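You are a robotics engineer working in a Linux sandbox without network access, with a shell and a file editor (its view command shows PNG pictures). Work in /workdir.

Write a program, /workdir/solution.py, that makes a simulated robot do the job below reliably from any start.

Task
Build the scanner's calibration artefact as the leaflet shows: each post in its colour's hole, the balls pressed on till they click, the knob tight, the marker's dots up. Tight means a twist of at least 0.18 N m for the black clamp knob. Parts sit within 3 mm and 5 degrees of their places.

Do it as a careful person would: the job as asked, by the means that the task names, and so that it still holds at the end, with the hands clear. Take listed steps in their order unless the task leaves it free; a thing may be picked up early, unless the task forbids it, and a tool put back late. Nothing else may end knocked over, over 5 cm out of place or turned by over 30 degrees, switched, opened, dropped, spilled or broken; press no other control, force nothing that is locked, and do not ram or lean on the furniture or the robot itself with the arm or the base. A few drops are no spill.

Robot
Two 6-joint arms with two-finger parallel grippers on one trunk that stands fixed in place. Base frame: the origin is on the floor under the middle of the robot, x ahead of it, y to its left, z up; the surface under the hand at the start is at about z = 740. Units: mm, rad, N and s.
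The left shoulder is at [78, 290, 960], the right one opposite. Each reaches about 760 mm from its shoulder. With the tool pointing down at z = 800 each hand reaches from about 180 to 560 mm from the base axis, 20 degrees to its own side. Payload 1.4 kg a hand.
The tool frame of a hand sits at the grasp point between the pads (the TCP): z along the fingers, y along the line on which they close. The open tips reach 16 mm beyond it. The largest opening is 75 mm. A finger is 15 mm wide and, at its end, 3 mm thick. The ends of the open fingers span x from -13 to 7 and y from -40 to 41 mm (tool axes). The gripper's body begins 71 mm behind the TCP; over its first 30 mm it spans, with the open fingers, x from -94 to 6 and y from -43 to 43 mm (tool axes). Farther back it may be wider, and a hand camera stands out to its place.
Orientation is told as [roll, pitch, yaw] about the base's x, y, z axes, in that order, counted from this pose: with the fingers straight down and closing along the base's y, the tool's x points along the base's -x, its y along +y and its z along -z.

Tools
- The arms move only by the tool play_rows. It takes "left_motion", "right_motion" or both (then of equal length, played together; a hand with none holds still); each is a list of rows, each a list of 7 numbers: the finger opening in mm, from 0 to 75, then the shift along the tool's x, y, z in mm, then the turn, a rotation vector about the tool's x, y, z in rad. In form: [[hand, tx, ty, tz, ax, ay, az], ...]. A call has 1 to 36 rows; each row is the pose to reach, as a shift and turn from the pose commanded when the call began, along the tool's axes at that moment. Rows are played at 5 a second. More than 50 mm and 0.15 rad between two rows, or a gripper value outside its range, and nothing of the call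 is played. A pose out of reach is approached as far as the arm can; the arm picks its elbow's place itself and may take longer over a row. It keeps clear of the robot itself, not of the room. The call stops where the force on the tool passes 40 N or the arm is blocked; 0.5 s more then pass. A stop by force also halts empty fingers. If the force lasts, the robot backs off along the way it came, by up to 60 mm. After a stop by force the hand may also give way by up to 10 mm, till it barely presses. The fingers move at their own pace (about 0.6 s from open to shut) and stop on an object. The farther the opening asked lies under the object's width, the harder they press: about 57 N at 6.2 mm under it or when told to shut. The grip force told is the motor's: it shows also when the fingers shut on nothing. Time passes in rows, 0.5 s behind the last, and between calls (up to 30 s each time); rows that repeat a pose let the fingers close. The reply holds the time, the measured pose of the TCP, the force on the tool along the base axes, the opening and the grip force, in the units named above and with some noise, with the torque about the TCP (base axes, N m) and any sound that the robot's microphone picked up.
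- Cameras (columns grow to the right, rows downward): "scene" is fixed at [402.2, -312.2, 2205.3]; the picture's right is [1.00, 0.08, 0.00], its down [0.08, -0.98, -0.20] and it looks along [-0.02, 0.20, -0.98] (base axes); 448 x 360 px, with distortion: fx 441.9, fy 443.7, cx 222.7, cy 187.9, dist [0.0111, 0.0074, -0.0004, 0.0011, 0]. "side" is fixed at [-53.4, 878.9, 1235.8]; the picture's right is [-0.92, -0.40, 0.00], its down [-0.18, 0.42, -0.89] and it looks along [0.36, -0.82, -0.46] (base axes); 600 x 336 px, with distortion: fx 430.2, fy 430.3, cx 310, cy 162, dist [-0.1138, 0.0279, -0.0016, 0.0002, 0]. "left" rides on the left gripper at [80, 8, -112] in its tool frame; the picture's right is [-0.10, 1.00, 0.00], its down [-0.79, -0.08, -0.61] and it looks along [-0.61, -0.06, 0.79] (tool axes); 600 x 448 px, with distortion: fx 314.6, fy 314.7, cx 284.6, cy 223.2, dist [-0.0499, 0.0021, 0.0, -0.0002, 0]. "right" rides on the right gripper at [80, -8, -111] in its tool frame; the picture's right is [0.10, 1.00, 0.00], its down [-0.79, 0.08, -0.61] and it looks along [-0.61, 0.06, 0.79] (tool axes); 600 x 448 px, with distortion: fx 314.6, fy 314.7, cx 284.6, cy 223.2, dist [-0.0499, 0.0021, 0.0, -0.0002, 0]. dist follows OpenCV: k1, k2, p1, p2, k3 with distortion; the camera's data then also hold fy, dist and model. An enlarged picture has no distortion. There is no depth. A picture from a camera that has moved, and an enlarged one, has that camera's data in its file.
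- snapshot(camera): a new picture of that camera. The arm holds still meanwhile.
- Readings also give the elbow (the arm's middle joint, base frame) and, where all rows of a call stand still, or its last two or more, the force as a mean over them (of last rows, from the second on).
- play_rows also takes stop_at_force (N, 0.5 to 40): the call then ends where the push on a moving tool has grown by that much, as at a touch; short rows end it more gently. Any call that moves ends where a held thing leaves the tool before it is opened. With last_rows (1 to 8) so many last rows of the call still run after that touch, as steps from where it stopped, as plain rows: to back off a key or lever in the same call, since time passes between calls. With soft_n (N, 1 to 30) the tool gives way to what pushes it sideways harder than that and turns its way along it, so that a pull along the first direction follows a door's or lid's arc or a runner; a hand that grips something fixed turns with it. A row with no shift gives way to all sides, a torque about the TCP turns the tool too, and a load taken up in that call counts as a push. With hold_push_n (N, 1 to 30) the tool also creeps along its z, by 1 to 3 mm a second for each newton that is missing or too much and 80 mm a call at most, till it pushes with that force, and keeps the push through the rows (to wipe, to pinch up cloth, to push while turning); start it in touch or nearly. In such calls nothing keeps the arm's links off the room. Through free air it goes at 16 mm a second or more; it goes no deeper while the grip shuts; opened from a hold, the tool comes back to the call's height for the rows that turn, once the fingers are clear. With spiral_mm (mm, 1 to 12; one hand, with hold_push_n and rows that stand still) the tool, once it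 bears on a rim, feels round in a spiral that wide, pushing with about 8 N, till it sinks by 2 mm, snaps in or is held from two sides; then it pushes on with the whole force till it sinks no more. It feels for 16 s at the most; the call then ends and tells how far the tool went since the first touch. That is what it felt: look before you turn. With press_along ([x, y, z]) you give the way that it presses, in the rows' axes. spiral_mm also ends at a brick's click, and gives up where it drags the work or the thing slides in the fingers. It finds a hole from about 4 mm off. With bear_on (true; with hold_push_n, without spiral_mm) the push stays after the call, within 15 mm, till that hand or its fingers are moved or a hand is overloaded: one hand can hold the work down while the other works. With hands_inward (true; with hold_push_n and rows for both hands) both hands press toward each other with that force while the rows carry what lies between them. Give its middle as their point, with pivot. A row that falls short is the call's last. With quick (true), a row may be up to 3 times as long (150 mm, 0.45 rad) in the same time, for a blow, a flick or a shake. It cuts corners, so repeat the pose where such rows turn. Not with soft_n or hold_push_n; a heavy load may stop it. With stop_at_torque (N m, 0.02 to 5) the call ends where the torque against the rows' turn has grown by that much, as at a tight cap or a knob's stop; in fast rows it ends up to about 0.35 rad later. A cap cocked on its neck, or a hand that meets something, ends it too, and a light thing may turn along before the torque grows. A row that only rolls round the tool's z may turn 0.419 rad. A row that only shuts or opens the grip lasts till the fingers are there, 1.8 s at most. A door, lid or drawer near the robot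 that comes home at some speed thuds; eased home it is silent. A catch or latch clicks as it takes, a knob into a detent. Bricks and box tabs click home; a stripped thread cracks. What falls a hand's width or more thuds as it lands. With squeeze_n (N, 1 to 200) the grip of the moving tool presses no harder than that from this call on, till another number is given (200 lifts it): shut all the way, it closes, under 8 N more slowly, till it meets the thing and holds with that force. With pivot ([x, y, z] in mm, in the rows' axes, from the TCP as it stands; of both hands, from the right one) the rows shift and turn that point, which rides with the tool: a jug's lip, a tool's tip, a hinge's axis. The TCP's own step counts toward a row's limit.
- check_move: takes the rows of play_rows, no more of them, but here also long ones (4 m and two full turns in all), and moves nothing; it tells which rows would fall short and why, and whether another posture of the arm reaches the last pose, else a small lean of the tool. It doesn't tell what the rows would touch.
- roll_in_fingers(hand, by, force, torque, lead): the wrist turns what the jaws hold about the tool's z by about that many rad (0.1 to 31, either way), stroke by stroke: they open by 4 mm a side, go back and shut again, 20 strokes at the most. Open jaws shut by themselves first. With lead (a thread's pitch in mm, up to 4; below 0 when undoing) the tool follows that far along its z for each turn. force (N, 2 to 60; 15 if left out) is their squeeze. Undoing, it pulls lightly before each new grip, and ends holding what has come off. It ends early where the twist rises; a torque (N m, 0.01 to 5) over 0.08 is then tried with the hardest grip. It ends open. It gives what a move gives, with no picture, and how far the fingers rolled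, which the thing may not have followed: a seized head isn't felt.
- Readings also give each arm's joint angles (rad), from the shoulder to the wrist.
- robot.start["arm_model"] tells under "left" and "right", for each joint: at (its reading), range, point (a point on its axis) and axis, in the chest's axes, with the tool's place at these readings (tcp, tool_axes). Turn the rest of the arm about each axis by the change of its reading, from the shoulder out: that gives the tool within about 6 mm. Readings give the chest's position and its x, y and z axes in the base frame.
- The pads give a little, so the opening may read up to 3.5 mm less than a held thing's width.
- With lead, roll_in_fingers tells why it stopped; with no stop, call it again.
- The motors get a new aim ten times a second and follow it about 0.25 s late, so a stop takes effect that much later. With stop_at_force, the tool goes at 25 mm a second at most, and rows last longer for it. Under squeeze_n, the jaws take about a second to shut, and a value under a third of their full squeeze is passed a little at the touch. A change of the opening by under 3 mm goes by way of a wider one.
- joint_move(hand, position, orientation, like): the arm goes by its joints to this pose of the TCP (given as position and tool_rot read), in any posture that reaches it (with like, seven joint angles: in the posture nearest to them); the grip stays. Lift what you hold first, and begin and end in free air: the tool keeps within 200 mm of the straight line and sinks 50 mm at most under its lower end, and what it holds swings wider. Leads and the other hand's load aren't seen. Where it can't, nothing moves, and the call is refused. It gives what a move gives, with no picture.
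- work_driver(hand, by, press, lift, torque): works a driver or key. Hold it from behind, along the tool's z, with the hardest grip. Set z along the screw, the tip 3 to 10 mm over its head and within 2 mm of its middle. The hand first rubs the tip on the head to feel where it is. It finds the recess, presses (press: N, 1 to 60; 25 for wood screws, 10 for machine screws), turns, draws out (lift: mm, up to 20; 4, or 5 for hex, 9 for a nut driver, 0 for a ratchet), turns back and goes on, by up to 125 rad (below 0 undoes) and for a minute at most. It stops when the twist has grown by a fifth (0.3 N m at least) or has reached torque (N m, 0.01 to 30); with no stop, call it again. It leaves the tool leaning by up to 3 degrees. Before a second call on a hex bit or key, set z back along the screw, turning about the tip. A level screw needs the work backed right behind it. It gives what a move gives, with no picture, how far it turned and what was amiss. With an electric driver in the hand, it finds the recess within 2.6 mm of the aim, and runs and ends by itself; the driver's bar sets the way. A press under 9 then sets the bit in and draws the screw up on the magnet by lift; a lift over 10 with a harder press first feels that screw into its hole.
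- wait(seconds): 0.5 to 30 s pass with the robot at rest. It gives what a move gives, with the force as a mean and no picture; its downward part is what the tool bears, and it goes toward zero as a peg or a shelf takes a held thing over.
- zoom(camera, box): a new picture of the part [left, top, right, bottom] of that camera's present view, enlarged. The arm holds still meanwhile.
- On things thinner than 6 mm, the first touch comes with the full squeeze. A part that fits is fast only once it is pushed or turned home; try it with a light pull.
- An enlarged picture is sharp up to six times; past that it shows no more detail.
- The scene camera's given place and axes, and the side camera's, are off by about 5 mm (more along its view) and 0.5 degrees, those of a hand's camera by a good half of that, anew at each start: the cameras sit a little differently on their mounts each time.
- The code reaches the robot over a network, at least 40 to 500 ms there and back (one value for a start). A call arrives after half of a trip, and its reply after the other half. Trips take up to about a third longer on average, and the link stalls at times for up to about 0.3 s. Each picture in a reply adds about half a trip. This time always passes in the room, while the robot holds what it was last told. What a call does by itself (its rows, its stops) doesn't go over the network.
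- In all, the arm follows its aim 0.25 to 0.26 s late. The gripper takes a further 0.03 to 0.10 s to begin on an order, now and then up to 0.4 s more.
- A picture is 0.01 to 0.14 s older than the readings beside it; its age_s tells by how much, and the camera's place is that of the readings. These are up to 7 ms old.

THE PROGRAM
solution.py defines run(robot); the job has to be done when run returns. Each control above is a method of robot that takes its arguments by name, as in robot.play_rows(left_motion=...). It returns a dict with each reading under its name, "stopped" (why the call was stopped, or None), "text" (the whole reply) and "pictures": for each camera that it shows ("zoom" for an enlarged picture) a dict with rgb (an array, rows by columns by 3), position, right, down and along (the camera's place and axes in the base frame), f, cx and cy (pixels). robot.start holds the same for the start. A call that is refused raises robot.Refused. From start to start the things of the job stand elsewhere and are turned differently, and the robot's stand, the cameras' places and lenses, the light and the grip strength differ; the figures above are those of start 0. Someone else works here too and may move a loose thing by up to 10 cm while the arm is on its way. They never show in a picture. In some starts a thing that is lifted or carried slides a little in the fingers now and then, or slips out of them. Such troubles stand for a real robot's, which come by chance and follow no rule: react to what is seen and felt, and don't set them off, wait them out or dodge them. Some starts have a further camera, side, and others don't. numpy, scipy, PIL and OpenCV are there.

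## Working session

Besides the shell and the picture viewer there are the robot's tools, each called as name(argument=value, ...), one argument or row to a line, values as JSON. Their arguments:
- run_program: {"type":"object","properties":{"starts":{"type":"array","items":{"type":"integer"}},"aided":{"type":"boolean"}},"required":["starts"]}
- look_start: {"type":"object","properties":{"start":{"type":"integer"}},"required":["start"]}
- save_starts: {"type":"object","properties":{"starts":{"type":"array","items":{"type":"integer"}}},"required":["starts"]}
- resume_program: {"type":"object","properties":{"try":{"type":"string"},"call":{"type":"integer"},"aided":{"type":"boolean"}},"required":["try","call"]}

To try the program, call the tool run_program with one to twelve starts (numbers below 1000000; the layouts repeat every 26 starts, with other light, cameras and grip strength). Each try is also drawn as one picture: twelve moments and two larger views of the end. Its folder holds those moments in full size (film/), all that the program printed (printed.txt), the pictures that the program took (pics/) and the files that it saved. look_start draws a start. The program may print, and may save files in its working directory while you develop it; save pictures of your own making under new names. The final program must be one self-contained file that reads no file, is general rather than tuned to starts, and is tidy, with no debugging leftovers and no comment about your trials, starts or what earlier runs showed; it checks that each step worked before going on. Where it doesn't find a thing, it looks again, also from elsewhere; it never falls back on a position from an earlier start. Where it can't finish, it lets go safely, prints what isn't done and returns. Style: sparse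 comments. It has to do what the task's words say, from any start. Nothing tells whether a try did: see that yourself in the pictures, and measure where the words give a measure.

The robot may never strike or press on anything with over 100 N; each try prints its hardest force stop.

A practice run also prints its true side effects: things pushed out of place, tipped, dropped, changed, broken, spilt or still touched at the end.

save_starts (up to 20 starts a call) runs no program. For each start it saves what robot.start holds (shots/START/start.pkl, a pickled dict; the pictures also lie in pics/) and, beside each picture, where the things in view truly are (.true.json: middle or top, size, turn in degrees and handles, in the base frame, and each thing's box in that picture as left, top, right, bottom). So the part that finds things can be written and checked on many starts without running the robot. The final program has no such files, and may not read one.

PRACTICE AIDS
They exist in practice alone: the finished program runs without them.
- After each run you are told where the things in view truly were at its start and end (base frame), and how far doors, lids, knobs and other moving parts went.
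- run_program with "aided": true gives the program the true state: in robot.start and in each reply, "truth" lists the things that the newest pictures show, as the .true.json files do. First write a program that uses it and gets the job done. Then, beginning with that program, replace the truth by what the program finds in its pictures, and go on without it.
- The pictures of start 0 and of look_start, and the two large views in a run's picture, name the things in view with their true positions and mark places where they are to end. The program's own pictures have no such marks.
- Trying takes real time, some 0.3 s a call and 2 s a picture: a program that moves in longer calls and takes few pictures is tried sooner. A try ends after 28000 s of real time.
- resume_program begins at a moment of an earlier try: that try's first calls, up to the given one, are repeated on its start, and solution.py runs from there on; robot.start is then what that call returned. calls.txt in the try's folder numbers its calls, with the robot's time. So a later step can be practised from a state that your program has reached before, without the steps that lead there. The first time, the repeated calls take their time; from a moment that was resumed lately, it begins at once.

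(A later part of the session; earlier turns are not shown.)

```bash
cd /workdir; cat src/k_job.py
```

```text
class Step:
    """A part's place on the base, the height over it at which the part first engages, and the pushes that seat it."""

    def __init__(self, kind, place, entry, forces, mate=None):
        self.kind, self.T, self.entry, self.forces = kind, pose(place), entry, forces
        self.mate = np.array([*(mate or place[:2]), place[2]])

    def goal(self, B, T):
        """The pose in its place on a base at B that is nearest to a part's pose T."""
        S = B @ self.T
        if is_round(self.kind):
            return pose(S[:3, 3], swing(T[:3, 2], S[:3, 2]) @ T[:3, :3])
        return max(S @ symmetries(self.kind), key=lambda C: C[:3, 0] @ T[:3, 0])

    def engaged(self, goal, T):
        d = gap(goal, T)
        return norm(d[:2]) < 6 and d[2] < self.entry - 3.5 and norm(d[3:]) < 0.25

    def holds(self, goal, T, camera):
        """Whether a part seen at T sits at its goal; a camera judges distance less well than direction."""
        middle = SHAPES[self.kind].middle
        d, sight = apply(T, middle) - apply(goal, middle), unit(apply(T, middle) - camera[:3, 3])
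        across, along, tilt = TOLERANCES[family(self.kind)]
        return norm(np.cross(d, sight)) < across and abs(d @ sight) < along and norm(gap(goal, T)[3:]) < tilt


STEPS = ([Step(colour + " block", (62, 40, i * THICK), STUD_TOP - i * THICK, [5], STUD) for i, colour in enumerate(BLOCKS)] +
         [Step("knob", (*STUD, 3 * THICK), STUD_TOP - 3 * THICK, [4]), Step("marker", (*FRAME, 0), 7, [6])] +
         [Step(colour + " post", (*at, -SPIGOT), SPIGOT, [6, 14]) for colour, at in HOLES] +
         [Step("ball", (*at, POSTS[colour] - SPIGOT - TIP), TIP, [6, 10, 14, 17]) for colour, at in HOLES])
TOLERANCES = {"block": (2.2, 4.5, 0.06), "marker": (2.6, 4.5, 0.07), "knob": (2.6, 8, 9), "post": (2.4, 8, 0.13), "ball": (5, 9, 9)}
ENOUGH = {"block": 0.44, "marker": 0.35, "knob": 0.25, "post": 0.35, "ball": 0.35}
DEPTH = {"marker": -1.2, "post": -0.8}
AIM = {"block": 0.5, "marker": 0.45, "knob": 0.4, "post": 0.6, "ball": 0.8}
# Pictures misjudge most along their line of sight, so further tries go mainly forward and back.
MISSES = [(0, 0), (0, 0), (1.2, 0), (-1.2, 0), (0, 1), (0, -1), (2.4, 0), (-2.4, 0), (1.2, 1), (-1.2, -1), (1.2, -1), (-1.2, 1)]


def longest(flags):
    """The indices of the longest run of true flags."""
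    labels, count = ndimage.label(np.asarray(flags, bool))
    return max((np.flatnonzero(labels == k + 1) for k in range(count)), key=len, default=np.zeros(0, int))


def outward(arm, point):
    return np.arctan2(point[1] - 300 * SIDE[arm.hand], point[0] - 60)


def squared(kind, H):
    """A part's pose in the tool's axes once the pads have centred it and set it straight."""
    middle, R = SHAPES[kind].middle, H[:3, :3]
    if not is_round(kind):
        side = R[:, np.abs(R[1]).argmax()]
        R = swing(side, side * [0, 1, 0]) @ R
    elif kind != "ball":
        R = swing(R[:, 2], R[:, 2] * [1, 0, 1]) @ R
    return pose(apply(H, middle) * [1, 0, 1] - R @ middle, R)


class Job:
    def __init__(self, robot):
        self.robot = robot
        self.arms = [Arm(robot, hand) for hand in HANDS]
        self.eyes = {arm: Eye(robot, arm) for arm in self.arms}
        self.base, self.fixed, self.loose, self.built, self.ghosts = None, [], [], [], []
        self.held, self.holder, self.H, self.source, self.placed = None, None, None, None, None
        self.plain, self.depth = 0.0, 0.0

    def assembly(self, steps=None):
        """The base with what is built on it, or with the parts of these steps."""
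        thing = Thing("base", self.base.T)
        thing.shape = Shape(thing.shape.solids + [solid.moved(step.T[:3, 3]) for step in steps or self.built
                                                  for solid in SHAPES[step.kind].solids])
        return thing

    def things(self, but=None, steps=None):
        return self.fixed + [self.assembly(steps)] + [t for t in self.loose if t is not but and t is not self.held]

    # Survey and calibration

    def overview(self):
        """A sharp picture of the table from the scene camera."""
        whole = View(self.robot.snapshot(camera="scene")["pictures"]["scene"])
        table = np.array(list(itertools.product(np.arange(150, 750, 15), np.arange(-660, 650, 15), [750])))
        uv = whole.pixel(apply(inv(whole.T), table))
        uv = uv[whole.inside(uv)]
        size = whole.size * whole.f[0] / (whole.T[2, 3] - TABLE_Z)
        counts = np.ceil((np.ptp(uv, axis=0) - 4) / (size - 4)).astype(int)
        tiles = []
        for corner in itertools.product(*map(np.linspace, uv.min(0), uv.max(0) - size, counts)):
            if ((uv >= np.add(corner, 2)) & (uv <= corner + size - 2)).all(1).any():
                corners = [int(v) for v in (*corner, *(corner + size + 1))]
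                tiles.append(View(self.robot.zoom(camera="scene", box=corners)["pictures"]["zoom"]))
        return Picture(stitch(whole, tiles), colour_cast(whole.rgb))

    def survey(self):
        picture = self.overview()
        self.fixed, self.loose = [], [t for t in (self.held, self.placed) if t]
        for kind in ("leaflet", "beige tray", "blue tray"):
            self.fixed.append(find(picture, kind, 1, self.fixed)[0][1])
        self.base = find(picture, "base", 1, self.fixed)[0][1]
        wanted = collections.Counter(step.kind for step in STEPS if step not in self.built)
        for kind, count in (wanted - collections.Counter(t.kind for t in self.loose)).items():
            self.loose += [thing for score, thing in self.likeliest(picture, kind, count) if score > (0.16 if kind == "blue post" else 0.27)]

    def search(self, kind):
        """Look for a part with every camera that can see the table, and take the likeliest find."""
        self.park()
        found = self.likeliest(self.overview(), kind, 1)
        for arm, yaw, (far, lean) in itertools.product(self.arms, (0.5, -0.45), ((240, 0.0), (390, 0.35))):
            yaw *= SIDE[arm.hand]
            self.travel(arm, pose([60, 300 * SIDE[arm.hand], 1010] + rz(yaw) @ [far, 0, 0], tool_axes(yaw, lean)), land=False)
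            hand = Thing(kind, arm.T)
            hand.shape = hand_shape(round(arm.width))
            found += self.likeliest(self.eyes[arm].picture(), kind, 1, [hand])
            if any(score > 0.45 for score, _ in found):
                break
        self.loose.append(max(found, key=lambda f: f[0])[1])

    def likeliest(self, picture, kind, count, hiding=()):
        """Parts of a kind in a picture, with their scores; those that a hand has looked for in vain score less."""
        rests = RESTS[family(kind)][:1 if kind == "ball" else None]
        found = []
        for score, thing in find(picture, kind, count, [*self.things(), *hiding], rests):
            misses = sum(t.kind == kind and norm(t.middle - thing.middle) < 14 for t in self.ghosts)
            found.append((score * 0.6 ** misses, thing))
        found.sort(key=lambda f: -f[0])
        note("found", kind, [(round(s, 2), t.middle.round().tolist(), round(t.T[2, 2])) for s, t in found[:count + 1]])  # dev
        return found[:count]

    def calibrate(self, arm):
        eye, base, seen = self.eyes[arm], self.assembly(), 0
        tray = max(self.fixed[1:], key=lambda t: SIDE[arm.hand] * t.middle[1])
        for thing, yaw, lean in ((base, 0, 0.15), (base, 0.9, 0.35), (base, -0.9, 0.35), (tray, -0.6, 0.1), (tray, 0.6, 0.25)):
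            middle = thing.T[:3, 3]
            self.travel(arm, pose(middle, tool_axes(outward(arm, middle) + yaw, lean)) @ pose([45, 0, -150]), land=False)
            picture = eye.picture()
            fit = wide_fit(picture, thing.shape, inv(picture.T) @ thing.T, eye.hiding(self.loose), 45,
                           np.radians([-8, -4, 0, 4, 8]), (0.94, 1, 1.06))
            note("calibrate", arm.hand, thing.kind, fit.support, fit.count, gap(thing.T, eye.T @ fit.T) * [1, 1, 1, 57, 57, 57])  # dev
            if fit.support > 0.5 and fit.count > 70:
                eye.learn(fit.T, thing.T, [0.7] * 3 + [0.003] * 3 if thing is base else [1.5] * 3 + [0.01] * 3)
                seen += thing is base
        note("offsets", np.degrees(arm.offset), arm.shift)  # dev
        return seen > 1

    # Moving

    def travel(self, arm, T, land=True):
        """Go to a pose, rising over whatever is in the way. The other arm parks first."""
        self.park(but=arm)
        if arm.parked:
            arm.sync()
            self.move(arm, arm.at(np.r_[min(arm.solve(T)[0], 0), PARK[1:]]), False)
        self.move(arm, T, land)

    def park(self, but=None):
        for arm in self.arms:
            if arm is not but and not arm.parked:
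                self.move(arm, arm.at(np.r_[min(arm.q[0], 0), PARK[1:]]), False)
                self.move(arm, arm.at(PARK), False)

    def move(self, arm, T, land):
        relief, goal, width = Relief(self.things()), arm.solve(T), round(max(arm.grip, arm.width))
        points, room = hand_points(width)
        if self.held and self.holder is arm:
            load = apply(self.H, self.held.shape.skin)
            points, room = np.vstack([points, load]), np.r_[room, np.zeros(len(load))]
        count = 2 + int(np.abs((goal - arm.q) * [550, 450, 300, 250, 250, 250]).max() / 36)
        poses = arm.at(np.linspace(arm.q, goal, count))
        rise = (22 + room - relief.clearance(apply(poses, points), 3)).max(1).clip(0)
        over = shifted(poses, ndimage.maximum_filter1d(rise, 5)[:, None] * UP)
        path = arm.line(poses[0], over[0], 25)
        for S in over:
            away = arm.solve(shifted(S, np.arange(0, 121, 10)[:, None] * (rz(outward(arm, S[:3, 3])) @ [1, 0, 0.7])))
            path.append(away[np.argmax(body_room(arm.hand, away, width) > 6)])
        arm.forget(0.7)
        stopped = arm.steer(path + path[-1:] * 2)
        if not stopped and (np.abs(path[-1] - arm.q) > 1.8 * STICK).any():
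            note("ADRIFT", np.degrees(path[-1] - arm.q))  # dev
            arm.sync()
        if land and not stopped and norm(arm.T[:3, 3] - T[:3, 3]) > 9:
            stopped = arm.glide(T, 14)
        if stopped:
            raise Trouble(stopped)

    # Looking

    def near(self, part):
        return [t for t in self.things(part) if norm(t.middle - part.middle) < t.shape.reach + 160]

    def views(self, arm, part, R):
        """Take the hand to poses from which it sees a part: first with its axes about R, then from other sides."""
        relief, count, lean = Relief(self.things()), 0, lean_of(R)
        leans = np.clip(lean, -0.2, 0.45) + np.array([0, 0.15, 0.3, -0.2, 0.45, 0.6])
        for yaw in (0, 0.9, -0.9, 0.5, -0.5, 1.5, -1.5, 0.25, -0.25):
            poses = pose(part.middle + 15 * UP, rz(yaw) @ R @ ry(lean - leans)) @ pose([15, 0, -50])
            able = np.isfinite(stance_cost(arm, relief, poses, round(arm.grip), care=0.5))
            if count < 3 and (able.any() or not yaw):
                self.travel(arm, poses[able.argmax() if able.any() else np.abs(leans - lean).argmin()], land=False)
                count += 1
                yield count

    def sight(self, arm, part, search, tilt=0.02, may_lean=False):
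        """A fit of a part to a new picture."""
        eye = self.eyes[arm]
        picture = eye.picture(part.middle, 2 * (part.shape.reach + search) + 12)
        others, middle = eye.hiding(self.near(part)), pose(part.middle)

        def attempt(T, tilt):
            for reach in (search, 0):
                sigma = doubt(T, search / 2, min(search / 4, 5), tilt, 0.1)
                fit = Fit([picture], part.shape, inv(eye.T) @ T, sigma, others, reach)
                T = eye.T @ fit.T
            return fit

        fit = attempt(part.T, tilt)
        if may_lean and fit.support < ENOUGH[family(part.kind)] + 0.15:
            starts = [middle @ pose(R=turn(v)) @ inv(middle) @ part.T for v in 0.14 * np.vstack([np.eye(3), -np.eye(3)])]
            leaning = max((attempt(T, 0.1) for T in starts), key=lambda f: f.support)
            fit = leaning if leaning.support > fit.support + 0.1 * (tilt < 0.05) else fit
        T = eye.T @ fit.T  # dev
        note("sight", part.kind, fit.support, T[:3, 3] - part.T[:3, 3], np.degrees(turn_of(T @ inv(part.T))))  # dev
        return fit

    def spot(self, arm, part, R):
        """Measure a loose part from above it. Tells whether it lies as was thought."""
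        eye, before, middle = self.eyes[arm], part.T, pose(part.shape.middle)
        steady = part.kind == "ball" or is_round(part.kind) and before[2, 2] > 0.99
        for _ in self.views(arm, part, R):
            fit = self.sight(arm, part, 22, 0.012 if steady else 0.1, part.kind != "ball")
            if fit.support > ENOUGH[family(part.kind)]:
                break
        else:
            self.ghosts.append(Thing(part.kind, before))
            raise Lost(f"the {part.kind} is not where it was")
        if norm((eye.T @ fit.T @ middle - before @ middle)[:3, 3]) < 16:
            eye.learn(fit.T @ middle, before @ middle, [3, 3, 2, 9, 9, 9])
        part.T = eye.T @ fit.T
        if part.kind == "ball" and not part.inspected:
            self.find_collar(arm, part)
        if part.kind == "marker" and dots_amiss(fit):
            part.T = part.T @ middle @ pose(R=OVER) @ inv(middle)
        self.level(arm, part, before)
        part.inspected = True
        d = gap(before @ middle, part.T @ middle)
        return norm(d[:3]) < 8 and norm(d[3:5 if is_round(part.kind) else 6]) < 0.08

    def level(self, arm, part, before):
        """Take up this arm's error in height here, by the ground under a part or else by its height as known before."""
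        P, moved = apply(part.T, part.shape.skin), part.middle - apply(before, part.shape.middle)
        z = ground(self.fixed + [self.base], np.vstack([P + d for d in circle(ORIGIN, UP, 10, 99, 4)[0]]), 1)
        same = norm(moved[:2]) < 16 and angle(part.T[:3, 2], before[:3, 2]) < 0.1
        error = P[:, 2].min() - z[0] if np.ptp(z) < 1 else moved[2] * same
        note("level", error, np.ptp(z), same)  # dev
        if abs(error) < 14 and z.min() < TABLE_Z + PLATE - 1:
            arm.shift, part.T = arm.shift - error * UP, shifted(part.T, -error * UP)

    def find_collar(self, arm, part):
        """Look at a ball from several sides. It stands on its collar unless that shows elsewhere."""
        votes = np.zeros(len(WAYS))
        for _ in self.views(arm, part, tool_axes(outward(arm, part.middle), 0.35)):
            fit = self.sight(arm, part, 8, 0.012)
            ways = WAYS @ self.eyes[arm].T[:3, :3]
            if fit.support > ENOUGH["ball"]:
                votes += edge_votes(fit, ways) + colour_votes(fit, ways)
            note("collar", votes.max(), WAYS[votes.argmax()], [t for t in tru("ball") if norm(t[0] - part.middle) < 30])  # dev
        part.T = pointed(part.T, WAYS[votes.argmax()] if votes.max() > 22 else -UP)

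    def check_hold(self):
        if self.held and abs(self.holder.width - part_width(self.held.kind)) > 5:
< truncated lines 274-433 >
...           middle, closing = pose(apply(target, part.shape.middle)), (target @ inv(self.H))[:3, 1]
            choices = [[middle @ pose(R=rz(yaw) @ turn(tilt * closing)) @ inv(middle) @ target for yaw in yaws for tilt in tilts]
                       for yaws, tilts in (([0], [0]), ([-0.25, -0.12, 0.12, 0.25], [0]), ([-0.12, 0, 0.12], [-0.06, 0.06]))]
        relief = Relief(self.things())
        spots = free_spots(part.kind, self.things(), relief)
        choices += [rest_poses(part.kind, R, spots, relief) for R in RESTS[family(part.kind)][:2]]
        stances = (self.stance(poses, care=care) for poses in choices if poses for care in (0.3, -0.6))
        return next((T for T in stances if T is not None), self.source)

    def put_down(self, target=None):
        arm, part, T = self.holder, self.held, self.rest_for(target)
        self.travel(arm, arm.raised(T @ inv(self.H), 28))
        self.sight_held(4)
        arm.settle(T @ inv(self.H), 16)
        for depth in (2, 9):
            arm.dip(self.H[:3, 3], self.height(T) + depth, touch=True)
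            if self.height(T) > -depth:
                break
        note("put down", T[:3, 3], T[2, 2], target is not None and gap(target, T)[:3], self.height(T))  # dev
        part.T = shifted(T, ((arm.T @ self.H)[:3, 3] - T[:3, 3]) * [1, 1, 0])
        self.let_go(arm, part.kind)

    # Fitting

    def height(self, goal, point=(0, 0, 0)):
        return apply(self.holder.T @ self.H, point)[2] - apply(goal, point)[2]

    def measure(self, step, slack, seated=False):
        """The held part's goal, from a look at both it and the base, and its point that meets the base first."""
        arm, part = self.holder, self.held
        part.T = arm.T @ self.H
        picture = self.eyes[arm].picture(part.middle - (0.3 * part.shape.reach + 4) * UP, 2 * part.shape.reach + 50)
        self.sight_held(slack, picture, seated)
        B = self.sight_base(arm, step.mate + step.entry * UP, [part], [picture])
        part.T = arm.T @ self.H
        goal = step.goal(B, part.T)
        dev_rel(self, step, goal, "seated" if seated else "look")  # dev
        return goal, apply(inv(goal) @ B, step.mate)

    def aim(self, step, miss):
        """Hover with the held part just over its place, and line it up by sight, so that q1 alone takes it in."""
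        arm, within = self.holder, AIM[family(step.kind)]
        for look in range(6):
            goal, tip = self.measure(step, 4 if look == 0 else 1)
            gate = shifted(goal, miss + (step.entry - 1) * UP)
            T, point, target = gate @ inv(self.H), apply(self.H, tip), apply(gate, tip)
            yaw = None if is_round(step.kind) else T
            dq = arm.correction(point, target, yaw)[0]
            tilt = angle((arm.at(arm.q + arm.slack + dq) @ self.H)[:3, 2], gate[:3, 2])
            note("aim", target - apply(arm.T, point), np.degrees(dq), np.degrees(tilt))  # dev
            if self.snapped(step):
                break
            if norm(gap(arm.T, T)[:3]) > 60 or norm(gap(arm.T, T)[3:]) > 0.26:
                raise Trouble(f"the {step.kind} is far from its place")
            if look < 3 and tilt > (0.05 if step.kind == "ball" else 0.024) * (1 + look / 4) and arm.settle(T, 17):
                continue
            before, clear = arm.q, 6.5 + 4 * abs(np.sin(lean_of(T)))
            over = min(self.height(gate, tip), dq[1] * arm.lever(point))
            if not clear < over < clear + 9:
                arm.dip(point, over - clear - 4)
            arm.nudge(point, target, yaw, within + 0.04 * look)
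            if norm(gap(arm.at(before), arm.at(arm.q))[:3]) < (5 + look) * within:
                break
        return goal

    def snapped(self, step):
        return step.kind == "ball" and self.holder.clicked

    def sink(self, step, goal):
        """Work the held part down into its place; where it sticks, the wrist wiggles under a light push."""
        arm, stuck, end = self.holder, 0, KNOB_RISE * (step.kind == "knob")
        for _ in range(14):
            before = self.height(goal)
            inside = before < step.entry - 5
            if before < end + 2 or stuck > 1 + 2 * inside or self.snapped(step):
                break
            if inside and before > end + 9:
                arm.glide(shifted(arm.T, -min(before + 2, 16) * UP), 4)
            if before - self.height(goal) < 4:
                arm.push(self.H[:3, 3], 4 + stuck, roll=0.8 if is_round(step.kind) else 1.0 + 0.4 * stuck)
                arm.relax()
            stuck += before - self.height(goal) < 0.7
            note("sink", self.height(goal) - step.entry, self.height(goal), stuck)  # dev
            dev_rel(self, step, goal, "shaken")  # dev

    def press(self, step):
        for force in step.forces:
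            if force == step.forces[0] or not self.snapped(step):
                self.holder.push(self.H[:3, 3], force, shake=force < 14)
                note("pressed", force)  # dev
        self.holder.relax()

    def back_out(self, step, level):
        """Lift the held part off its place. A post on the rim shows by its seeming level how its distance is misjudged."""
        arm = self.holder
        slope = unit(self.eyes[arm].T[:3, 3] - self.held.middle)[2]
        note("touch", level, slope, self.depth)  # dev
        if level < -4:
            return arm.glide(shifted(arm.T, (12 - level) * UP))
        if level < 4 and family(step.kind) == "post":
            self.depth = np.clip(self.depth + 0.5 * level * slope / (slope ** 2 + 0.08), -4, 3)
        arm.dip(self.H[:3, 3], min(level, 0) - 11)

    def seat(self, step, goal=None):
        """Put the held part in its place, unless it has engaged at goal already; it is still held afterwards."""
        arm, arm.clicked, bias = self.holder, False, np.zeros(3)
        for miss in MISSES:
            miss = rz(heading(arm.T) + np.pi) @ [*miss, 0]
            if goal is None:
                goal = self.aim(step, miss - bias)
                if not self.snapped(step):
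                    arm.dip(self.H[:3, 3], self.height(goal) - step.entry + 6, touch=True)
                note("pecked", (arm.T @ self.H - goal)[:3, 3] - step.entry * UP)  # dev
                dev_rel(self, step, goal, "pecked")  # dev
            self.sink(step, goal)
            if self.height(goal) < min(8, step.entry - 3):
                self.press(step)
            if self.snapped(step):
                return
            goal, tip = self.measure(step, 3, seated=True)
            level = self.height(goal) - step.entry
            note("IN PLACE?", gap(goal, self.held.T) * [1, 1, 1, 57, 57, 57], step.holds(goal, self.held.T, self.eyes[arm].T))  # dev
            if level < -3.8 if step.kind == "knob" else step.kind != "ball" and step.holds(goal, self.held.T, self.eyes[arm].T):
                return
            if abs(level) < 3:
                bias += 0.6 * np.clip(apply(self.held.T, tip) - apply(goal, tip) - miss, -2, 2) * [1, 1, 0]
                note("bias", bias)  # dev
            self.back_out(step, level)
            goal, self.plain = None, 1.0
        arm.barred.append(arm.T)
        raise Trouble(f"the {step.kind} does not go in")

    def confirm(self, arm, step, part):
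        """See that a part which was let go sits in its place."""
        for look in range(3):
            if look:
                arm.glide(shifted(arm.T @ pose(R=rz(0.2 * (-1) ** look)), 10 * UP))
            seen, T, goal = self.sight_placed(arm, step, part, 0.04)
            if seen and step.holds(goal, T, self.eyes[arm].T) and (step.kind != "ball" or arm.clicked):
                return
        self.placed = None
        if not seen:
            raise Lost(f"the {part.kind} has left its place")
        part.T, part.inspected = T, True
        raise Trouble(f"the {part.kind} is not home")

    # The knob

    def turning_stance(self, part):
        """The arm, the grip and the first and last yaw of a long stroke about the stud."""
        relief, yaws = Relief(self.things(part)), np.radians(np.arange(360, -360, -6))
        foot, options = apply(self.base.T, [*STUD, 3 * THICK]), []
        for arm, lean, care in itertools.product(self.arms, np.radians(np.arange(0, 49, 6)), (3.0, 1.4, 0.6)):
            G = pose(18.5 * UP, tool_axes(0, lean)) @ pose([1, 0, -7])
            run = longest(np.isfinite(stance_cost(arm, relief, pose(foot, rz(yaws)) @ G, 50, 0, care)))
            if len(run) > 4:
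                options.append((min(len(run), 34) - 14 * lean + 14 * np.log(care), arm, G, yaws[run[0]], yaws[run[-1]]))
        if not options:
            raise Trouble("no hand can turn the knob")
        return max(options, key=lambda o: o[0])[1:]

    def grasp_knob(self, arm, step, part, hold):
        """Shut the fingers on the knob on its stud; hold is the tool's pose about its foot. Returns where that foot is."""
        seen, T, goal = self.sight_placed(arm, step, part, 0.01)
        if not seen or norm((T - goal)[:2, 3]) > 7:
            return None
        part.T = pose(goal[:3, 3] + np.clip(T[2, 3] - goal[2, 3], 0, KNOB_RISE) * UP)
        if norm((part.T @ hold - arm.T)[:3, 3]) > 3.5 and arm.close_in(part.T @ hold, False) > 8:
            raise Trouble("the fingers do not get round the knob")
        arm.squeeze(0.0)
        if abs(arm.width - part_width("knob")) > 4:
            raise Trouble("the fingers missed the knob")
        return part.T[:3, 3]

    def tighten(self, step, part):
        """Screw the knob down, feeling its torque. Once it resists, a new grip goes on in small turns till it is tight."""
        arm, G, first, last = self.turning_stance(part)
        note("turning", arm.hand, np.degrees([first, last, np.arccos(-G[2, 2])]))  # dev
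        arm.grip, hard, turned = 50, 0, 0.0
        self.travel(arm, pose(part.T[:3, 3] + 40 * UP, rz(first)) @ G)

        def sweep(start, end, sink):
            yaws = np.linspace(start, end, 2 + int(abs(end - start) / 0.11))[1:, None]
            return arm.follow(arm.solve(pose(foot - sink * (first - yaws) / (first - last) * UP, rz(yaws[:, 0])) @ G))

        while turned < 10 * 2 * np.pi and hard < 9:
            foot, yaw = self.grasp_knob(arm, step, part, pose(R=rz(first)) @ G), first
            if foot is None:
                if turned:
                    raise Trouble("the hand has lost sight of the knob")
                self.placed = None
                raise Lost("the knob has left the stud")
            while yaw > last + 0.1:
                start, yaw = yaw, max(last, yaw - (0.25 if hard else 0.75))
                stopped, torque = sweep(start, yaw, 3.0), arm.reply[arm.hand + "_torque"][2]
                turned += start - yaw
                note("stroke", np.degrees(first - yaw), np.degrees(turned), torque, hard, stopped or "")  # dev
                if hard and not stopped and torque > max(0.42 - 0.06 * hard, 0.22):
                    self.let_go(arm, "knob")
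                    return arm
                hard = hard + 1 if stopped or torque > 0.22 else 0
                if stopped or hard == 1:
                    break
            arm.relax()
            arm.squeeze(50)
            sweep(yaw, first, 0.0)
        raise Trouble("the knob does not get tight")

    # The job

    def place(self, step, enough):
        """Take a part to its place and let it go, or else to a rest on its way there."""
        goal = None
        if not self.held:
            move = self.fetch(step, enough)
            goal = step.goal(self.base.T, move.part.T)
            if move.target is not None or not step.engaged(goal, move.part.T):
                goal = None
                self.lift()
            if move.target is not None:
                return self.put_down(move.target)
        arm, part = self.holder, self.held
        if goal is None:
            stances = (self.stance(shifted(self.base.T @ step.T, 2 * UP), LEANS.get(step.kind, 0.25), care) for care in (1.0, 0.3, -0.6))
            T = next((T for T in stances if T is not None), None) if part.kind == step.kind else None
            if T is None:
                return self.put_down()
            self.travel(arm, arm.raised(shifted(T, step.entry * UP) @ inv(self.H), 22))
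        try:
            self.seat(step, goal)
        except Trouble:
            if self.held and not self.snapped(step):
                raise
        part.T = arm.T @ self.H if self.held else step.goal(self.base.T, part.T)
        self.placed = part
        self.let_go(arm, part.kind)

    def build(self, step, enough):
        if not self.placed:
            self.place(step, enough)
        part = self.placed
        if part:
            self.confirm(self.tighten(step, part) if step.kind == "knob" else self.holder, step, part)
            self.loose, self.placed = [t for t in self.loose if t is not part], None
            self.built.append(step)
            keep("final", step=STEPS.index(step), truth=tru(step.kind), base=tru("base"), call=DEV["robot"].n)  # dev

    def withdraw(self):
        """Lift the hands off whatever they are at."""
        for arm in self.arms:
            if not arm.parked:
                arm.relax()
                if not (self.held and self.holder is arm):
                    arm.squeeze(min(75, max(arm.grip, arm.width + 14)))
                if arm.T[2, 3] < 930:
                    arm.glide(shifted(arm.T, 45 * UP))

    def recover(self, trouble, again):
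        self.withdraw()
        self.check_hold()
        if isinstance(trouble, Lost):
            self.park()
            self.survey()
        elif self.held and again:
            self.put_down()

    def prepare(self):
        for arm in self.arms:
            arm.play([PARK] * 3)
        for _ in range(3):
            self.park()
            self.survey()
            if all([self.calibrate(arm) for arm in self.arms]):
                return
        raise Trouble("the hands' cameras do not find the base")

    def finish(self, step):
        trouble, count = None, 0
        for arm in self.arms:
            arm.barred = []
        for attempt in range(20):
            try:
                if trouble:
                    self.recover(trouble, count % 2 == 0)
                trouble = None
                self.build(step, 10 + 4 * (attempt - count))
            except (Trouble, self.robot.Refused) as error:
                trouble, count = error, count + 1
                note("TROUBLE", repr(error), tru(step.kind))  # dev
                save(self, f"trouble{DEV['robot'].n}", trouble=repr(error))  # dev
            if step in self.built:
                return
        raise Trouble(f"gave up on the {step.kind}: {trouble}")

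    def close(self):
        """Put down what is held and take the hands away."""
        for action in (self.withdraw, self.check_hold, lambda: self.held and self.put_down(), self.park):
            try:
                action()
            except (Trouble, self.robot.Refused) as error:
                print("While clearing away:", error)
```

```bash
cd /workdir; sed -n 272,436p src/k_job.py; cat src/z_run.py
```

```text
    def check_hold(self):
        if self.held and abs(self.holder.width - part_width(self.held.kind)) > 5:
            kind, self.held = self.held.kind, None
            raise Lost(f"the {kind} has slipped out")

    def sight_held(self, slack, picture=None, seated=False, spin=0.0):
        """Measure the held part's pose in the fingers; slack is how far it may have slid, spin how far turned."""
        self.check_hold()
        arm, part, eye = self.holder, self.held, self.eyes[self.holder]
        picture = picture or eye.picture(apply(arm.T @ self.H, part.shape.middle), 2 * part.shape.reach + 30)
        R, others = np.kron(np.eye(2), self.H[:3, :3]), eye.hiding([self.assembly()] * seated)
        # The fit misjudges the part's distance by depth.
        error = -self.depth * unit(apply(self.H, part.shape.middle) - arm.mount[:3, 3])

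        def attempt(H, slack):
            sigma = np.r_[slack, 0.5, slack, np.maximum([slack / 200, slack / 40, slack / 200], spin)]
            return Fit([picture], part.shape, inv(arm.mount) @ H, R.T @ np.diag(sigma ** 2) @ R, others, slack)

        fit, needed = attempt(shifted(self.H, error), slack), ENOUGH[family(part.kind)]
        if not seated and fit.support < max(0.8 * self.plain, needed):
            starts = [pose(-slid * arm.T[2, :3] * [1, 0, 1], ry(a)) @ self.H for a in np.radians(np.arange(-30, 31, 10)) for slid in (0, 13)]
            wide = max((attempt(arm.mount @ attempt(H, 10).T, 3) for H in starts), key=lambda f: f.weight)
            fit = wide if wide.weight > 1.3 * fit.weight and wide.support > 0.9 * needed else fit
        H = shifted(arm.mount @ fit.T, -error)
        note("held", fit.support, gap(self.H, H) * [1, 1, 1, 57, 57, 57])  # dev
        self.H, part.T = H, arm.T @ H
        self.plain = self.plain if seated else fit.support

    def sight_base(self, arm, at, others, pictures=()):
        """The base's pose as this hand sees it, measured around a point of it. The arm's calibration may change."""
        eye, base = self.eyes[arm], self.assembly()
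        pictures, others = [eye.picture(), *pictures], eye.hiding(others)
        base.shape.middle = at
        fit = Fit(pictures, base.shape, inv(eye.T) @ base.T, [3] * 3 + [0.012] * 3, others, 8)
        if fit.support < 0.45:
            wide = wide_fit(pictures[0], base.shape, inv(eye.T) @ base.T, others, 45, np.radians([-8, -4, 0, 4, 8]), [1])
            wide = Fit(pictures, base.shape, wide.T, [3] * 3 + [0.012] * 3, others)
            fit = wide if wide.support > fit.support + 0.03 else fit
        B = eye.T @ fit.T
        note("base", fit.support, gap(base.T, B) * [1, 1, 1, 57, 57, 57])  # dev
        if fit.support < 0.32:
            raise Lost("the base is not where it was")
        if norm(apply(B, at) - apply(base.T, at)) > 12 or abs(wrap(heading(B) - heading(base.T))) > 0.06:
            self.base.T = pose([*B[:2, 3], base.T[2, 3]], rz(heading(B)))
        else:
            eye.learn(fit.T, base.T, [1.0] * 3 + [0.004] * 3)
        return eye.T @ fit.T

    def sight_placed(self, arm, step, part, tilt):
        """A part that stands free at its place: whether it is seen, its pose, and its goal."""
        fit = self.sight(arm, part, 5, tilt)
        B = self.sight_base(arm, step.mate, [part])
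        T = self.eyes[arm].T @ fit.T
        note("PLACED", fit.support, gap(step.goal(B, T), T) * [1, 1, 1, 57, 57, 57])  # dev
        return fit.support > 0.7 * ENOUGH[family(part.kind)], T, step.goal(B, T)

    # Choosing

    def plan(self, step, parts, enough, **options):
        """The cheapest first move for any of these parts, with less to spare only where nothing else goes."""
        for care, rests in itertools.product((1.0, 0.5, 0.0, -0.6), (False, True)):
            moves = []
            for part in parts:
                relief = Relief(self.things(part))
                spots = free_spots(part.kind, self.things(), relief) if rests else []
                moves.append(plan(self.arms, relief, part, self.base.T @ step.T, spots, enough, care, **options))
            move = min(moves, key=lambda m: m.cost)
            if move.cost < (np.inf if rests else enough):
                break
        note("plan", step.kind, care, move.cost, move.arm and move.arm.hand, move.target is None, move.arm and (move.part.middle.round(), round(57 * lean_of(move.part.T @ move.grip))))  # dev
        return move if move.arm else None

    def make_way(self, step):
        """A move that takes a later part out from where this step's part would shut it in, if there is one."""
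        for part in self.loose:
            last = max((s for s in STEPS if s.kind == part.kind), key=STEPS.index)
            if last is not step and not part.set_aside and norm(part.middle - self.base.T[:3, 3]) < 300:
                now, then = (Rest(self.arms, Relief(self.things(part, steps)), part.kind, part.T, 1.0).cost.min()
                             for steps in (self.built, self.built + [step]))
                if then > now + 5:
                    later = Relief(self.things(part, STEPS[:STEPS.index(last)]))
                    move = self.plan(last, [part], 10, direct=False, later=later)
                    if move:
                        return move
        return None

    def choose(self, step, enough):
        """The next move; where there is none, the parts get a closer look, and a lying ball is just carried clear."""
        if not any(part.kind == step.kind for part in self.loose):
            self.search(step.kind)
        parts = [part for part in self.loose if part.kind == step.kind]
        move = self.make_way(step) or self.plan(step, parts, enough)
        for part in parts:
            if not move and not part.inspected:
                arm = self.arms[int(part.middle[1] < 0)]
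                self.spot(arm, part, tool_axes(outward(arm, part.middle), 0.3))
                move = self.plan(step, [part], enough)
            if not move and part.kind == "ball":
                part.T = pointed(part.T, -UP)
                move = self.plan(step, [part], enough, direct=False)
        if not move:
            raise Lost(f"no grip takes the {step.kind} to its place")
        return move

    def stance(self, poses, lean=0.25, care=0.3):
        """The best of these poses for the part as it is held, or None."""
        kind = self.held.kind
        poses = (np.reshape(poses, (-1, 1, 4, 4)) @ symmetries(kind)).reshape(-1, 4, 4)
        cost = stance_cost(self.holder, Relief(self.things()), poses @ inv(self.H), opening(kind, care), lean, care, part_width(kind))
        return poses[cost.argmin()] if np.isfinite(cost).any() else None

    # Handling

    def fetch(self, step, enough):
        """Shut a hand on the part that is to move next."""
        for _ in range(6):
            move = self.choose(step, enough)
            move.arm.grip = move.width
            if self.spot(move.arm, move.part, (move.part.T @ move.grip)[:3, :3]):
                break
        arm, part, T = move.arm, move.part, move.part.T @ move.grip
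        part.inspected, part.set_aside = False, move.target is not None
        tips, heights = apply(T, hand_shape(move.width).skin)[:, 2].min(), apply(part.T, part.shape.skin)[:, 2]
        hover, rise = shifted(T, (heights.max() - tips + 20) * UP), np.clip(8 + heights.min() - tips, 0, 7)
        self.travel(arm, hover)
        arm.settle(hover)
        arm.glide(shifted(T, rise * UP))
        fit = self.sight(arm, part, 6)
        if fit.support > 0.8 * ENOUGH[family(part.kind)] and fit.count > 25:
            part.T = self.eyes[arm].T @ fit.T
        T = part.T @ move.grip
        note("around", gap(shifted(T, rise * UP), arm.T) * [1, 1, 1, 57, 57, 57], fit.count)  # dev
        if norm((T - arm.T)[:2, 3]) > 10:
            arm.glide(shifted(arm.T, 15 * UP))
            arm.glide(shifted(T, 15 * UP))
        if arm.close_in(T, not is_round(part.kind)) < 8:
            arm.squeeze(0.0)
        note("shut", arm.width, gap(T, arm.T) * [1, 1, 1, 57, 57, 57])  # dev
        if abs(arm.width - part_width(part.kind)) > 4.5:
            arm.barred.append(T)
            raise Trouble(f"the fingers missed the {part.kind}")
        self.held, self.holder, self.source = part, arm, part.T
        self.plain, self.depth = 0.0, DEPTH.get(family(part.kind), 0.0)
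        self.H = squared(part.kind, inv(arm.T) @ part.T)
        return move

    def lift(self):
        lying = self.held.kind == "ball" and self.held.T[2, 2] < 0.9
        self.holder.glide(shifted(self.holder.T, 35 * UP))
        self.sight_held(3, spin=0.1 * lying)

    def let_go(self, arm, kind):
        arm.relax()
        arm.squeeze(opening(kind, 0.6))
        self.held = None
        arm.glide(shifted(arm.T, 45 * UP))

    def rest_for(self, target):
        """Where to rest the held part: at target or nearly, else anywhere free, else where it came from."""
        part, choices = self.held, []
        if target is not None:
            middle, closing = pose(apply(target, part.shape.middle)), (target @ inv(self.H))[:3, 1]
            choices = [[middle @ pose(R=rz(yaw) @ turn(tilt * closing)) @ inv(middle) @ target for yaw in yaws for tilt in tilts]
                       for yaws, tilts in (([0], [0]), ([-0.25, -0.12, 0.12, 0.25], [0]), ([-0.12, 0, 0.12], [-0.06, 0.06]))]
        relief = Relief(self.things())


def run(robot):
    robot = Counted(robot)  # dev
    job = Job(robot)
    try:
        job.prepare()
        save(job, "cal")  # dev
        for step in STEPS:
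            if not dev_step(job, step): continue  # dev
            job.finish(step)
    except (Trouble, robot.Refused) as error:
        print("Stopped:", error)
    except Cap:  # dev
        return print("CAPPED after", len(job.built))  # dev
    finally:  # dev
        dump()  # dev
    job.close()
    left = [step.kind for step in STEPS if step not in job.built]
    print("Not done: " + ", ".join(left) if left else "The artefact is built.")
```

```bash
cd /workdir; cat src/g_arm.py; cat mock.py | head -150
```

```text
# Moving an arm whose joints are soft and stick, and whose readings are off by a constant angle each.

STICK = np.radians([0.5, 1.5, 1.1, 0.9, 0.75, 0.85])
DROOP = np.radians([0.0, -0.27, -0.3, 0.0, 0.0, 0.0])
DOUBT = STICK[:, None, None] ** 2 * np.diag([0.4, 0.2]) ** 2
PLAY = np.radians([0.2, 0.08, 0.0, 0.08, 0.1, 0.08])
SETTLED = np.radians([0.3, 99.0, 0.6, 0.7, 0.6, 0.6])
STIFFNESS = np.array([80e3, 80e3, 80e3, 10e3, 10e3, 10e3])
PARK = np.array([-1.55, -0.25, 2.0, np.pi - 1.75, np.pi / 2, 0.0])


class Trouble(Exception):
    """A step went wrong and has to be taken again."""


class Lost(Trouble):
    """A thing is not where it was last seen."""


def read_pose(reply, hand):
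    R = Rotation.from_euler("xyz", reply[hand + "_tool_rot"]).as_matrix() @ DOWN
    return pose(reply[hand + "_position"], R)


def joints_at(hand, T, guess):
    """Joint angles for a pose that was read, kept near a guess: a stretched arm's pose alone tells them poorly."""
    points, axes, S = arm_frames(hand, guess)
    J = np.vstack([np.cross(axes, S[:3, 3] - points).T / 0.1, axes.T / 0.001])
    error = np.r_[(T - S)[:3, 3] / 0.1, turn_of(T @ inv(S)) / 0.001]
    return guess + np.linalg.solve(J.T @ J + np.eye(6) / 0.0015 ** 2, J.T @ error)


class Arm:
    def __init__(self, robot, hand):
        self.robot, self.hand = robot, hand
        self.offset, self.shift, self.mount = np.zeros(6), np.zeros(3), nominal_mount(hand)
        self.clicked, self.adrift, self.barred = False, False, []
        self.take(robot.start)
        self.aim, self.grip, self.slack = self.q.copy(), 75.0, np.zeros(6)
        self.droop, self.stick, self.doubt = DROOP.copy(), STICK.copy(), DOUBT.copy()

    def listen(self, reply):
        self.clicked |= bool(re.search("heard:.*(snap|click)", reply.get("text", "")))

    def take(self, reply):
        self.reply = reply
        self.listen(reply)
        self.q = joints_at(self.hand, read_pose(reply, self.hand), np.delete(reply[self.hand + "_joint angles"], 2))
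        self.width = reply[self.hand + "_grip_width"]

    def at(self, q):
        return shifted(fk(self.hand, q + self.offset), self.shift)

    @property
    def T(self):
        return self.at(self.q + self.slack)

    @property
    def parked(self):
        return np.abs(self.q - PARK).max() < 0.15

    def reach(self, T):
        return ik(self.hand, shifted(T, -self.shift), self.offset)

    def solve(self, T):
        """The readings for the nearest pose within reach."""
        return np.clip(self.reach(T)[0], Q_LOW + 0.04, Q_HIGH - 0.04)

    def jacobian(self, point):
        points, axes, _ = arm_frames(self.hand, self.q + self.offset)
        return np.vstack([np.cross(axes, point - self.shift - points).T, axes.T])

    def lever(self, point):
        """How far a point of the tool sinks per radian of q1."""
        return abs(self.jacobian(apply(self.T, point))[2, 1])

    def raised(self, T, height):
        """The pose from which q1 alone lowers the tool by about height to T."""
        return self.at(self.solve(T) - np.eye(6)[1] * height / norm(T[:2, 3] - [60, 300 * SIDE[self.hand]]))

    def adapt(self, way, goal):
        """Learn how much joints droop and stick, from how they missed a goal that they came at one way."""
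        self.forget(0.02)
        effect = np.c_[np.abs(way), way]
        spread = (self.doubt * effect[:, None]).sum(2)
        gain = spread / ((spread * effect).sum(1, keepdims=True) + np.radians(0.2) ** 2)
        droop, stick = gain.T * np.clip(goal - self.q, -STICK, STICK)
        self.doubt -= gain[:, :, None] * spread[:, None]
        self.droop = np.clip(self.droop + droop, DROOP - 1.4 * STICK, DROOP + 1.4 * STICK)
        self.stick = np.clip(self.stick + stick, 0.5 * STICK, 1.5 * STICK)

    def forget(self, share):
        """What was learnt fades, as posture and load change."""
        self.droop += share * (DROOP - self.droop)
        self.stick += share * (STICK - self.stick) / 4
        self.doubt += share * (DOUBT - self.doubt)

    def rows(self, path):
        start = fk(self.hand, self.aim)
        return [[float(self.grip), *map(float, gap(start, fk(self.hand, q)))] for q in path]

    def pace(self, path, step=45.0, spin=0.14):
        """The path with rows put in wherever it would go too fast."""
        paced, last = [], self.aim
        for q in path:
            q = np.clip(q, Q_LOW + 0.02, Q_HIGH - 0.02)
            for n in range(1, 200):
                part = np.linspace(last, q, n + 1)
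                poses = [fk(self.hand, p) for p in part]
                d = np.array([gap(a, b) for a, b in zip(poses, poses[1:])])
                if np.linalg.norm(d[:, :3], axis=1).max() < step and np.linalg.norm(d[:, 3:], axis=1).max() < spin:
                    break
            paced += list(part[1:])
            last = q
        return paced

    def play(self, path, grip=None, **options):
        self.grip = self.grip if grip is None else grip
        path = self.pace(path)
        motor, link = self.q, self.q + self.slack
        for q in path:
            motor = np.clip(motor, q - self.droop - self.stick, q - self.droop + self.stick)
            link = np.clip(link, motor - PLAY, motor + PLAY)
        self.slack = link - motor
        for i in range(0, len(path), 36):
            part = path[i:i + 36]
            self.take(self.robot.play_rows(**{self.hand + "_motion": self.rows(part)}, **options))
            self.aim = np.array(part[-1])
            if self.reply["stopped"]:
                self.aim, self.adrift = self.q.copy(), True
                return self.reply["stopped"]
            if "out of reach" in self.reply["text"]:
                note("SHORT", np.degrees(self.q), body_room(self.hand, np.array(part), round(self.grip)).min())  # dev
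                self.barred.append(self.at(path[-1]))
                self.regain()
                raise Trouble("the arm fell short")

    def regain(self):
        """After a row that fell short the commanded pose is unknown: rise, then go by the joints."""
        rise = self.T[:3, :3].T @ [15, 0, 45]
        rows = [[float(self.grip), *(rise * k).tolist(), 0, 0, 0] for k in (0.3, 0.6, 1, 1)]
        self.take(self.robot.play_rows(**{self.hand + "_motion": rows}))
        self.sync()

    def sync(self):
        """Rows count from the commanded pose; a move by the joints to where the arm is makes that pose known again."""
        q = np.clip(self.q + self.droop, Q_LOW + 0.03, Q_HIGH - 0.03)
        T = fk(self.hand, q)
        rot = Rotation.from_matrix(T[:3, :3] @ DOWN).as_euler("xyz")
        before = self.q  # dev
        try:
            self.take(self.robot.joint_move(hand=self.hand, position=T[:3, 3].tolist(), orientation=rot.tolist(),
                                            like=np.insert(q, 2, 0.0).tolist()))
            self.aim, self.adrift = q, False
        except self.robot.Refused as error:
            note("SYNC REFUSED", str(error)[:150])  # dev
            self.adrift = True
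        if np.abs(before - self.q).max() > 0.01: note("SYNC MOVED", np.degrees(self.q - before))  # dev

    def steer(self, path, **options):
        if self.adrift:
            self.sync()
        return self.play([q + self.droop for q in path], **options)

    def line(self, A, B, step):
        d = gap(A, B)
        n = max(1, int(np.ceil(max(norm(d[:3]), 300 * norm(d[3:])) / step)))
        return [self.solve(between(A, B, (i + 1) / n)) for i in range(n)]

    def follow(self, path):
        """Lead the sticking joints along a path, and leave them unloaded at its end, lest they creep on."""
        commands, at, lag = [], self.q.copy(), 0.0
        for q in path:
            moves = np.abs(q - at) > 0.2 * STICK
            lag = np.where(moves, np.sign(q - at) * self.stick, lag)
            at = np.where(moves, q, at)
            commands.append(at + lag)
        return self.steer([self.q + 0.8 * (commands[0] - path[0])] + commands + [commands[-1]] * 2 + [at])

    def glide(self, T, step=8.0):
        return self.follow([q - self.slack for q in self.line(self.T, T, step)])

    def trim(self, dq):
        """Move single joints a little: each backs off, then comes at its goal from one side; q1 from above."""
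        way = np.sign(dq)
        way[1] = abs(way[1])
        goal = self.q + self.slack + dq + np.where(way, way * PLAY, -self.slack)
        back, last = goal - way * (self.stick + STICK), goal + way * self.stick
        stopped = self.steer([back, *np.linspace(back, last, 4), last, last, goal])
        keep('trim', hand=self.hand, way=way, err=self.q - goal, lag=last - goal + self.droop, call=DEV['robot'].n)  # dev
        if not stopped:
            self.adapt(way, goal)

    def push(self, point, force, shake=True, roll=0.8):
        """Press straight down on a point of the tool; the joints shake so that their friction takes no side force."""
        q = self.q - force / 0.88 * self.jacobian(apply(self.T, point))[2] / STIFFNESS
        beats = [q + self.stick * [0, b, -a * b, k * a, k * b, k * b * roll]
                 for k in (1.7, 1.4, 1.1) for a, b in ((1, 1), (-1, 1), (-1, -1), (1, -1))]
        self.steer([(self.q + q) / 2, q] + beats * shake + [q, q])

    def relax(self):
        return self.play([self.q + self.droop] * 2)

    def squeeze(self, grip, **options):
        return self.play([self.aim], grip, **options)

    def settle(self, T, clear=0):
        """Bring each joint but q1 near its angle at pose T, staying clear above that. Tells whether any had to move."""
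        q = self.solve(T)
        for n in range(4):
            dq = q - self.q - self.slack
            over = min(self.T[2, 3] - T[2, 3], dq[1] * self.lever(ORIGIN))
            dq *= np.abs(dq) > SETTLED
            if not dq.any():
                break
            if clear and np.abs(dq).max() > 0.04:
                self.glide(self.raised(T, clear + 8))
                continue
            if clear and over < clear:
                self.dip(ORIGIN, over - clear - 6)
            self.trim(dq)
        return n > 0

    def correction(self, point, goal, yaw=None):
        """Turns of the wrist and q1 that take a point of the tool to goal and its yaw to yaw's, and their sizes in mm."""
        p = apply(self.T, point)
        J = self.jacobian(p)
        rows, joints = ([0, 1, 2], [1, 3, 4]) if yaw is None else ([0, 1, 2, 5], [1, 3, 4, 5])
        error = np.r_[goal - p, 0, 0, 0 if yaw is None else turn_of(yaw @ inv(self.T))[2]]
        dq = np.zeros(6)
        dq[joints] = np.linalg.solve(J[np.ix_(rows, joints)], error[rows])
        level = J[:2, :5] - np.outer(J[:2, 1], J[2, :5] / J[2, 1])
        return dq, np.abs(dq) * np.r_[np.linalg.norm(level, axis=0), 60]

    def nudge(self, point, goal, yaw, within):
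        """Trim the wrist till q1 alone would take a point of the tool to goal."""
        for n in range(9):
            dq, size = self.correction(point, goal, yaw)
            dq *= size > within * (1 + n / 8)
            if not dq.any():
                break
            self.trim(np.clip(dq, -0.05, 0.05))

    def dip(self, point, depth, touch=False):
        """Lower a point of the tool by depth with q1 alone, or raise it; to touch there, go a little farther."""
        way, dq = np.eye(6)[1] * (np.sign(depth) or 1), abs(depth) / self.lever(point) + 0.012 * touch
        goal, lag = self.q + way * dq, self.stick[1]
        steps = [0.8 * lag, *(lag + dq * np.array([0.25, 0.5, 0.75, 1, 1, 1])), dq]
        if not self.steer([self.q + way * step for step in steps]) and not touch and dq > 0.012:
            self.adapt(way, goal)

    def close_in(self, T, turned):
        """Bring the open fingers down to T, and to its yaw if turned. Tells how far off they stay."""
        for n in range(5):
            dq, size = self.correction(ORIGIN, T[:3, 3], T if turned else None)
            if norm(self.T[:3, 3] - T[:3, 3]) < 2.2 + 0.4 * n and size[5] < 2:
                break
            if np.abs(dq[3:5]).max() > 0.04:
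                dq = self.solve(T) - self.q - self.slack
            self.trim(dq * (np.abs(dq) > [0.004, 0, 0.007, 0.004, 0.005, 0.015]))
        return norm(self.T[:3, 3] - T[:3, 3])
# offline smoke test: ideal kinematics, fits return their guess
import sys,os,types,pickle,json,time
src=open('/workdir/solution.py').read(); os.makedirs('/tmp/mock',exist_ok=True)
n=int(sys.argv[1]); ST=pickle.load(open(f'/workdir/shots/{n}/start.pkl','rb')); FOUND=pickle.load(open(f'/workdir/sv/found{n}.pkl','rb')); os.chdir('/tmp/mock')
exec(compile(src,'solution.py','exec'))
class Fit:
    def __init__(s,pictures,shape,guess,sigma,others=(),search=0.0): s.pictures,s.shape,s.others,s.T,s.support=pictures,shape,others,guess,0.7
def wide_fit(p,shape,guess,others,*a): return Fit([p],shape,guess,0,others)
def survey(self):
    F=[Thing(k,T) for k,T in FOUND]; self.fixed,self.base,self.loose=F[:3],F[3],F[4:]; DEV['job']=self
Job.survey=survey
Step.holds=lambda *a:True
dots_amiss=lambda f:False
Fit.count=99
_sp=Job.sight_placed
def sp(s,arm,step,part,tilt):
    seen,T,goal=_sp(s,arm,step,part,tilt); return seen,shifted(goal,3*UP),goal
Job.sight_placed=sp
if len(sys.argv)>2: CAP["calls"]=int(sys.argv[2])
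edge_votes=colour_votes=lambda f,w:np.zeros(len(w))
class R:
    class Refused(Exception): pass
    start=ST
    def __init__(s):
        s.cmd={h:read_pose(ST,h) for h in HANDS}; s.q={h:ik(h,s.cmd[h])[0] for h in HANDS}; s.w={h:75. for h in HANDS}; s.strokes=0; s.rows=0
        s.mount={h:inv(s.cmd[h])@View(ST['pictures'][h]).T for h in HANDS}
    def reply(s,stopped=None,text=''):
        r=dict(stopped=stopped,text=text,time_s=0)
        for h in HANDS:
            T=fk(h,s.q[h]); r.update({h+'_position':T[:3,3],h+'_tool_rot':Rotation.from_matrix(T[:3,:3]@DOWN).as_euler('xyz'),h+'_grip_width':s.w[h],h+'_joint angles':np.insert(s.q[h],2,0),h+'_force':np.zeros(3),h+'_torque':np.array([0,0,0.45*(s.strokes>30 and s.w[h]<40)])})
        return r
    def play_rows(s,left_motion=None,right_motion=None,**o):
        h='left' if left_motion else 'right'; rows=left_motion or right_motion; assert len(rows)<=36; A=s.cmd[h]; job=DEV.get('job'); text=''; stop=None; s.rows+=len(rows)+2.5
        for row in rows:
            T=A@twist(np.array(row[1:])); d=gap(s.cmd[h],T); assert norm(d[:3])<50 and norm(d[3:])<.15 and 0<=row[0]<=75; s.cmd[h]=T; q,m=ik(h,T); assert m>-.05,(m,q)
            s.q[h]=np.clip(s.q[h],q-DROOP-STICK,q-DROOP+STICK)
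        s.w[h]=rows[-1][0]
        if s.w[h]==0:
            p=job.placed or min(job.loose,key=lambda t:t.shape.distance(apply(inv(t.T),fk(h,s.q[h])[:3,3]))); s.w[h]=part_width(p.kind)-1
            if job.held: s.w[h]=part_width(job.held.kind)-1
        f=sys._getframe(4).f_code.co_name
        if f=='push': text='heard: snap'
        if any(sys._getframe(k).f_code.co_name=='sweep' for k in (5,6)): s.strokes+=1
        return s.reply(stop,text)
    def joint_move(s,hand,position,orientation,like):
        s.cmd[hand]=pose(position,Rotation.from_euler('xyz',orientation).as_matrix()@DOWN); return s.reply()
    def pic(s,h):
        T=fk(h,s.q[h])@s.mount[h]; return dict(ST['pictures'][h],position=T[:3,3],right=T[:3,0],down=T[:3,1],along=T[:3,2])
    def snapshot(s,camera): return dict(pictures={camera:s.pic(camera)},text='')
    def zoom(s,camera,box): return dict(pictures={'zoom':s.pic(camera)},text='')
t=time.time(); r=R(); run(r); print(DEV['robot'].n,'calls',r.rows/5,'s', round(time.time()-t),'cpu')
```

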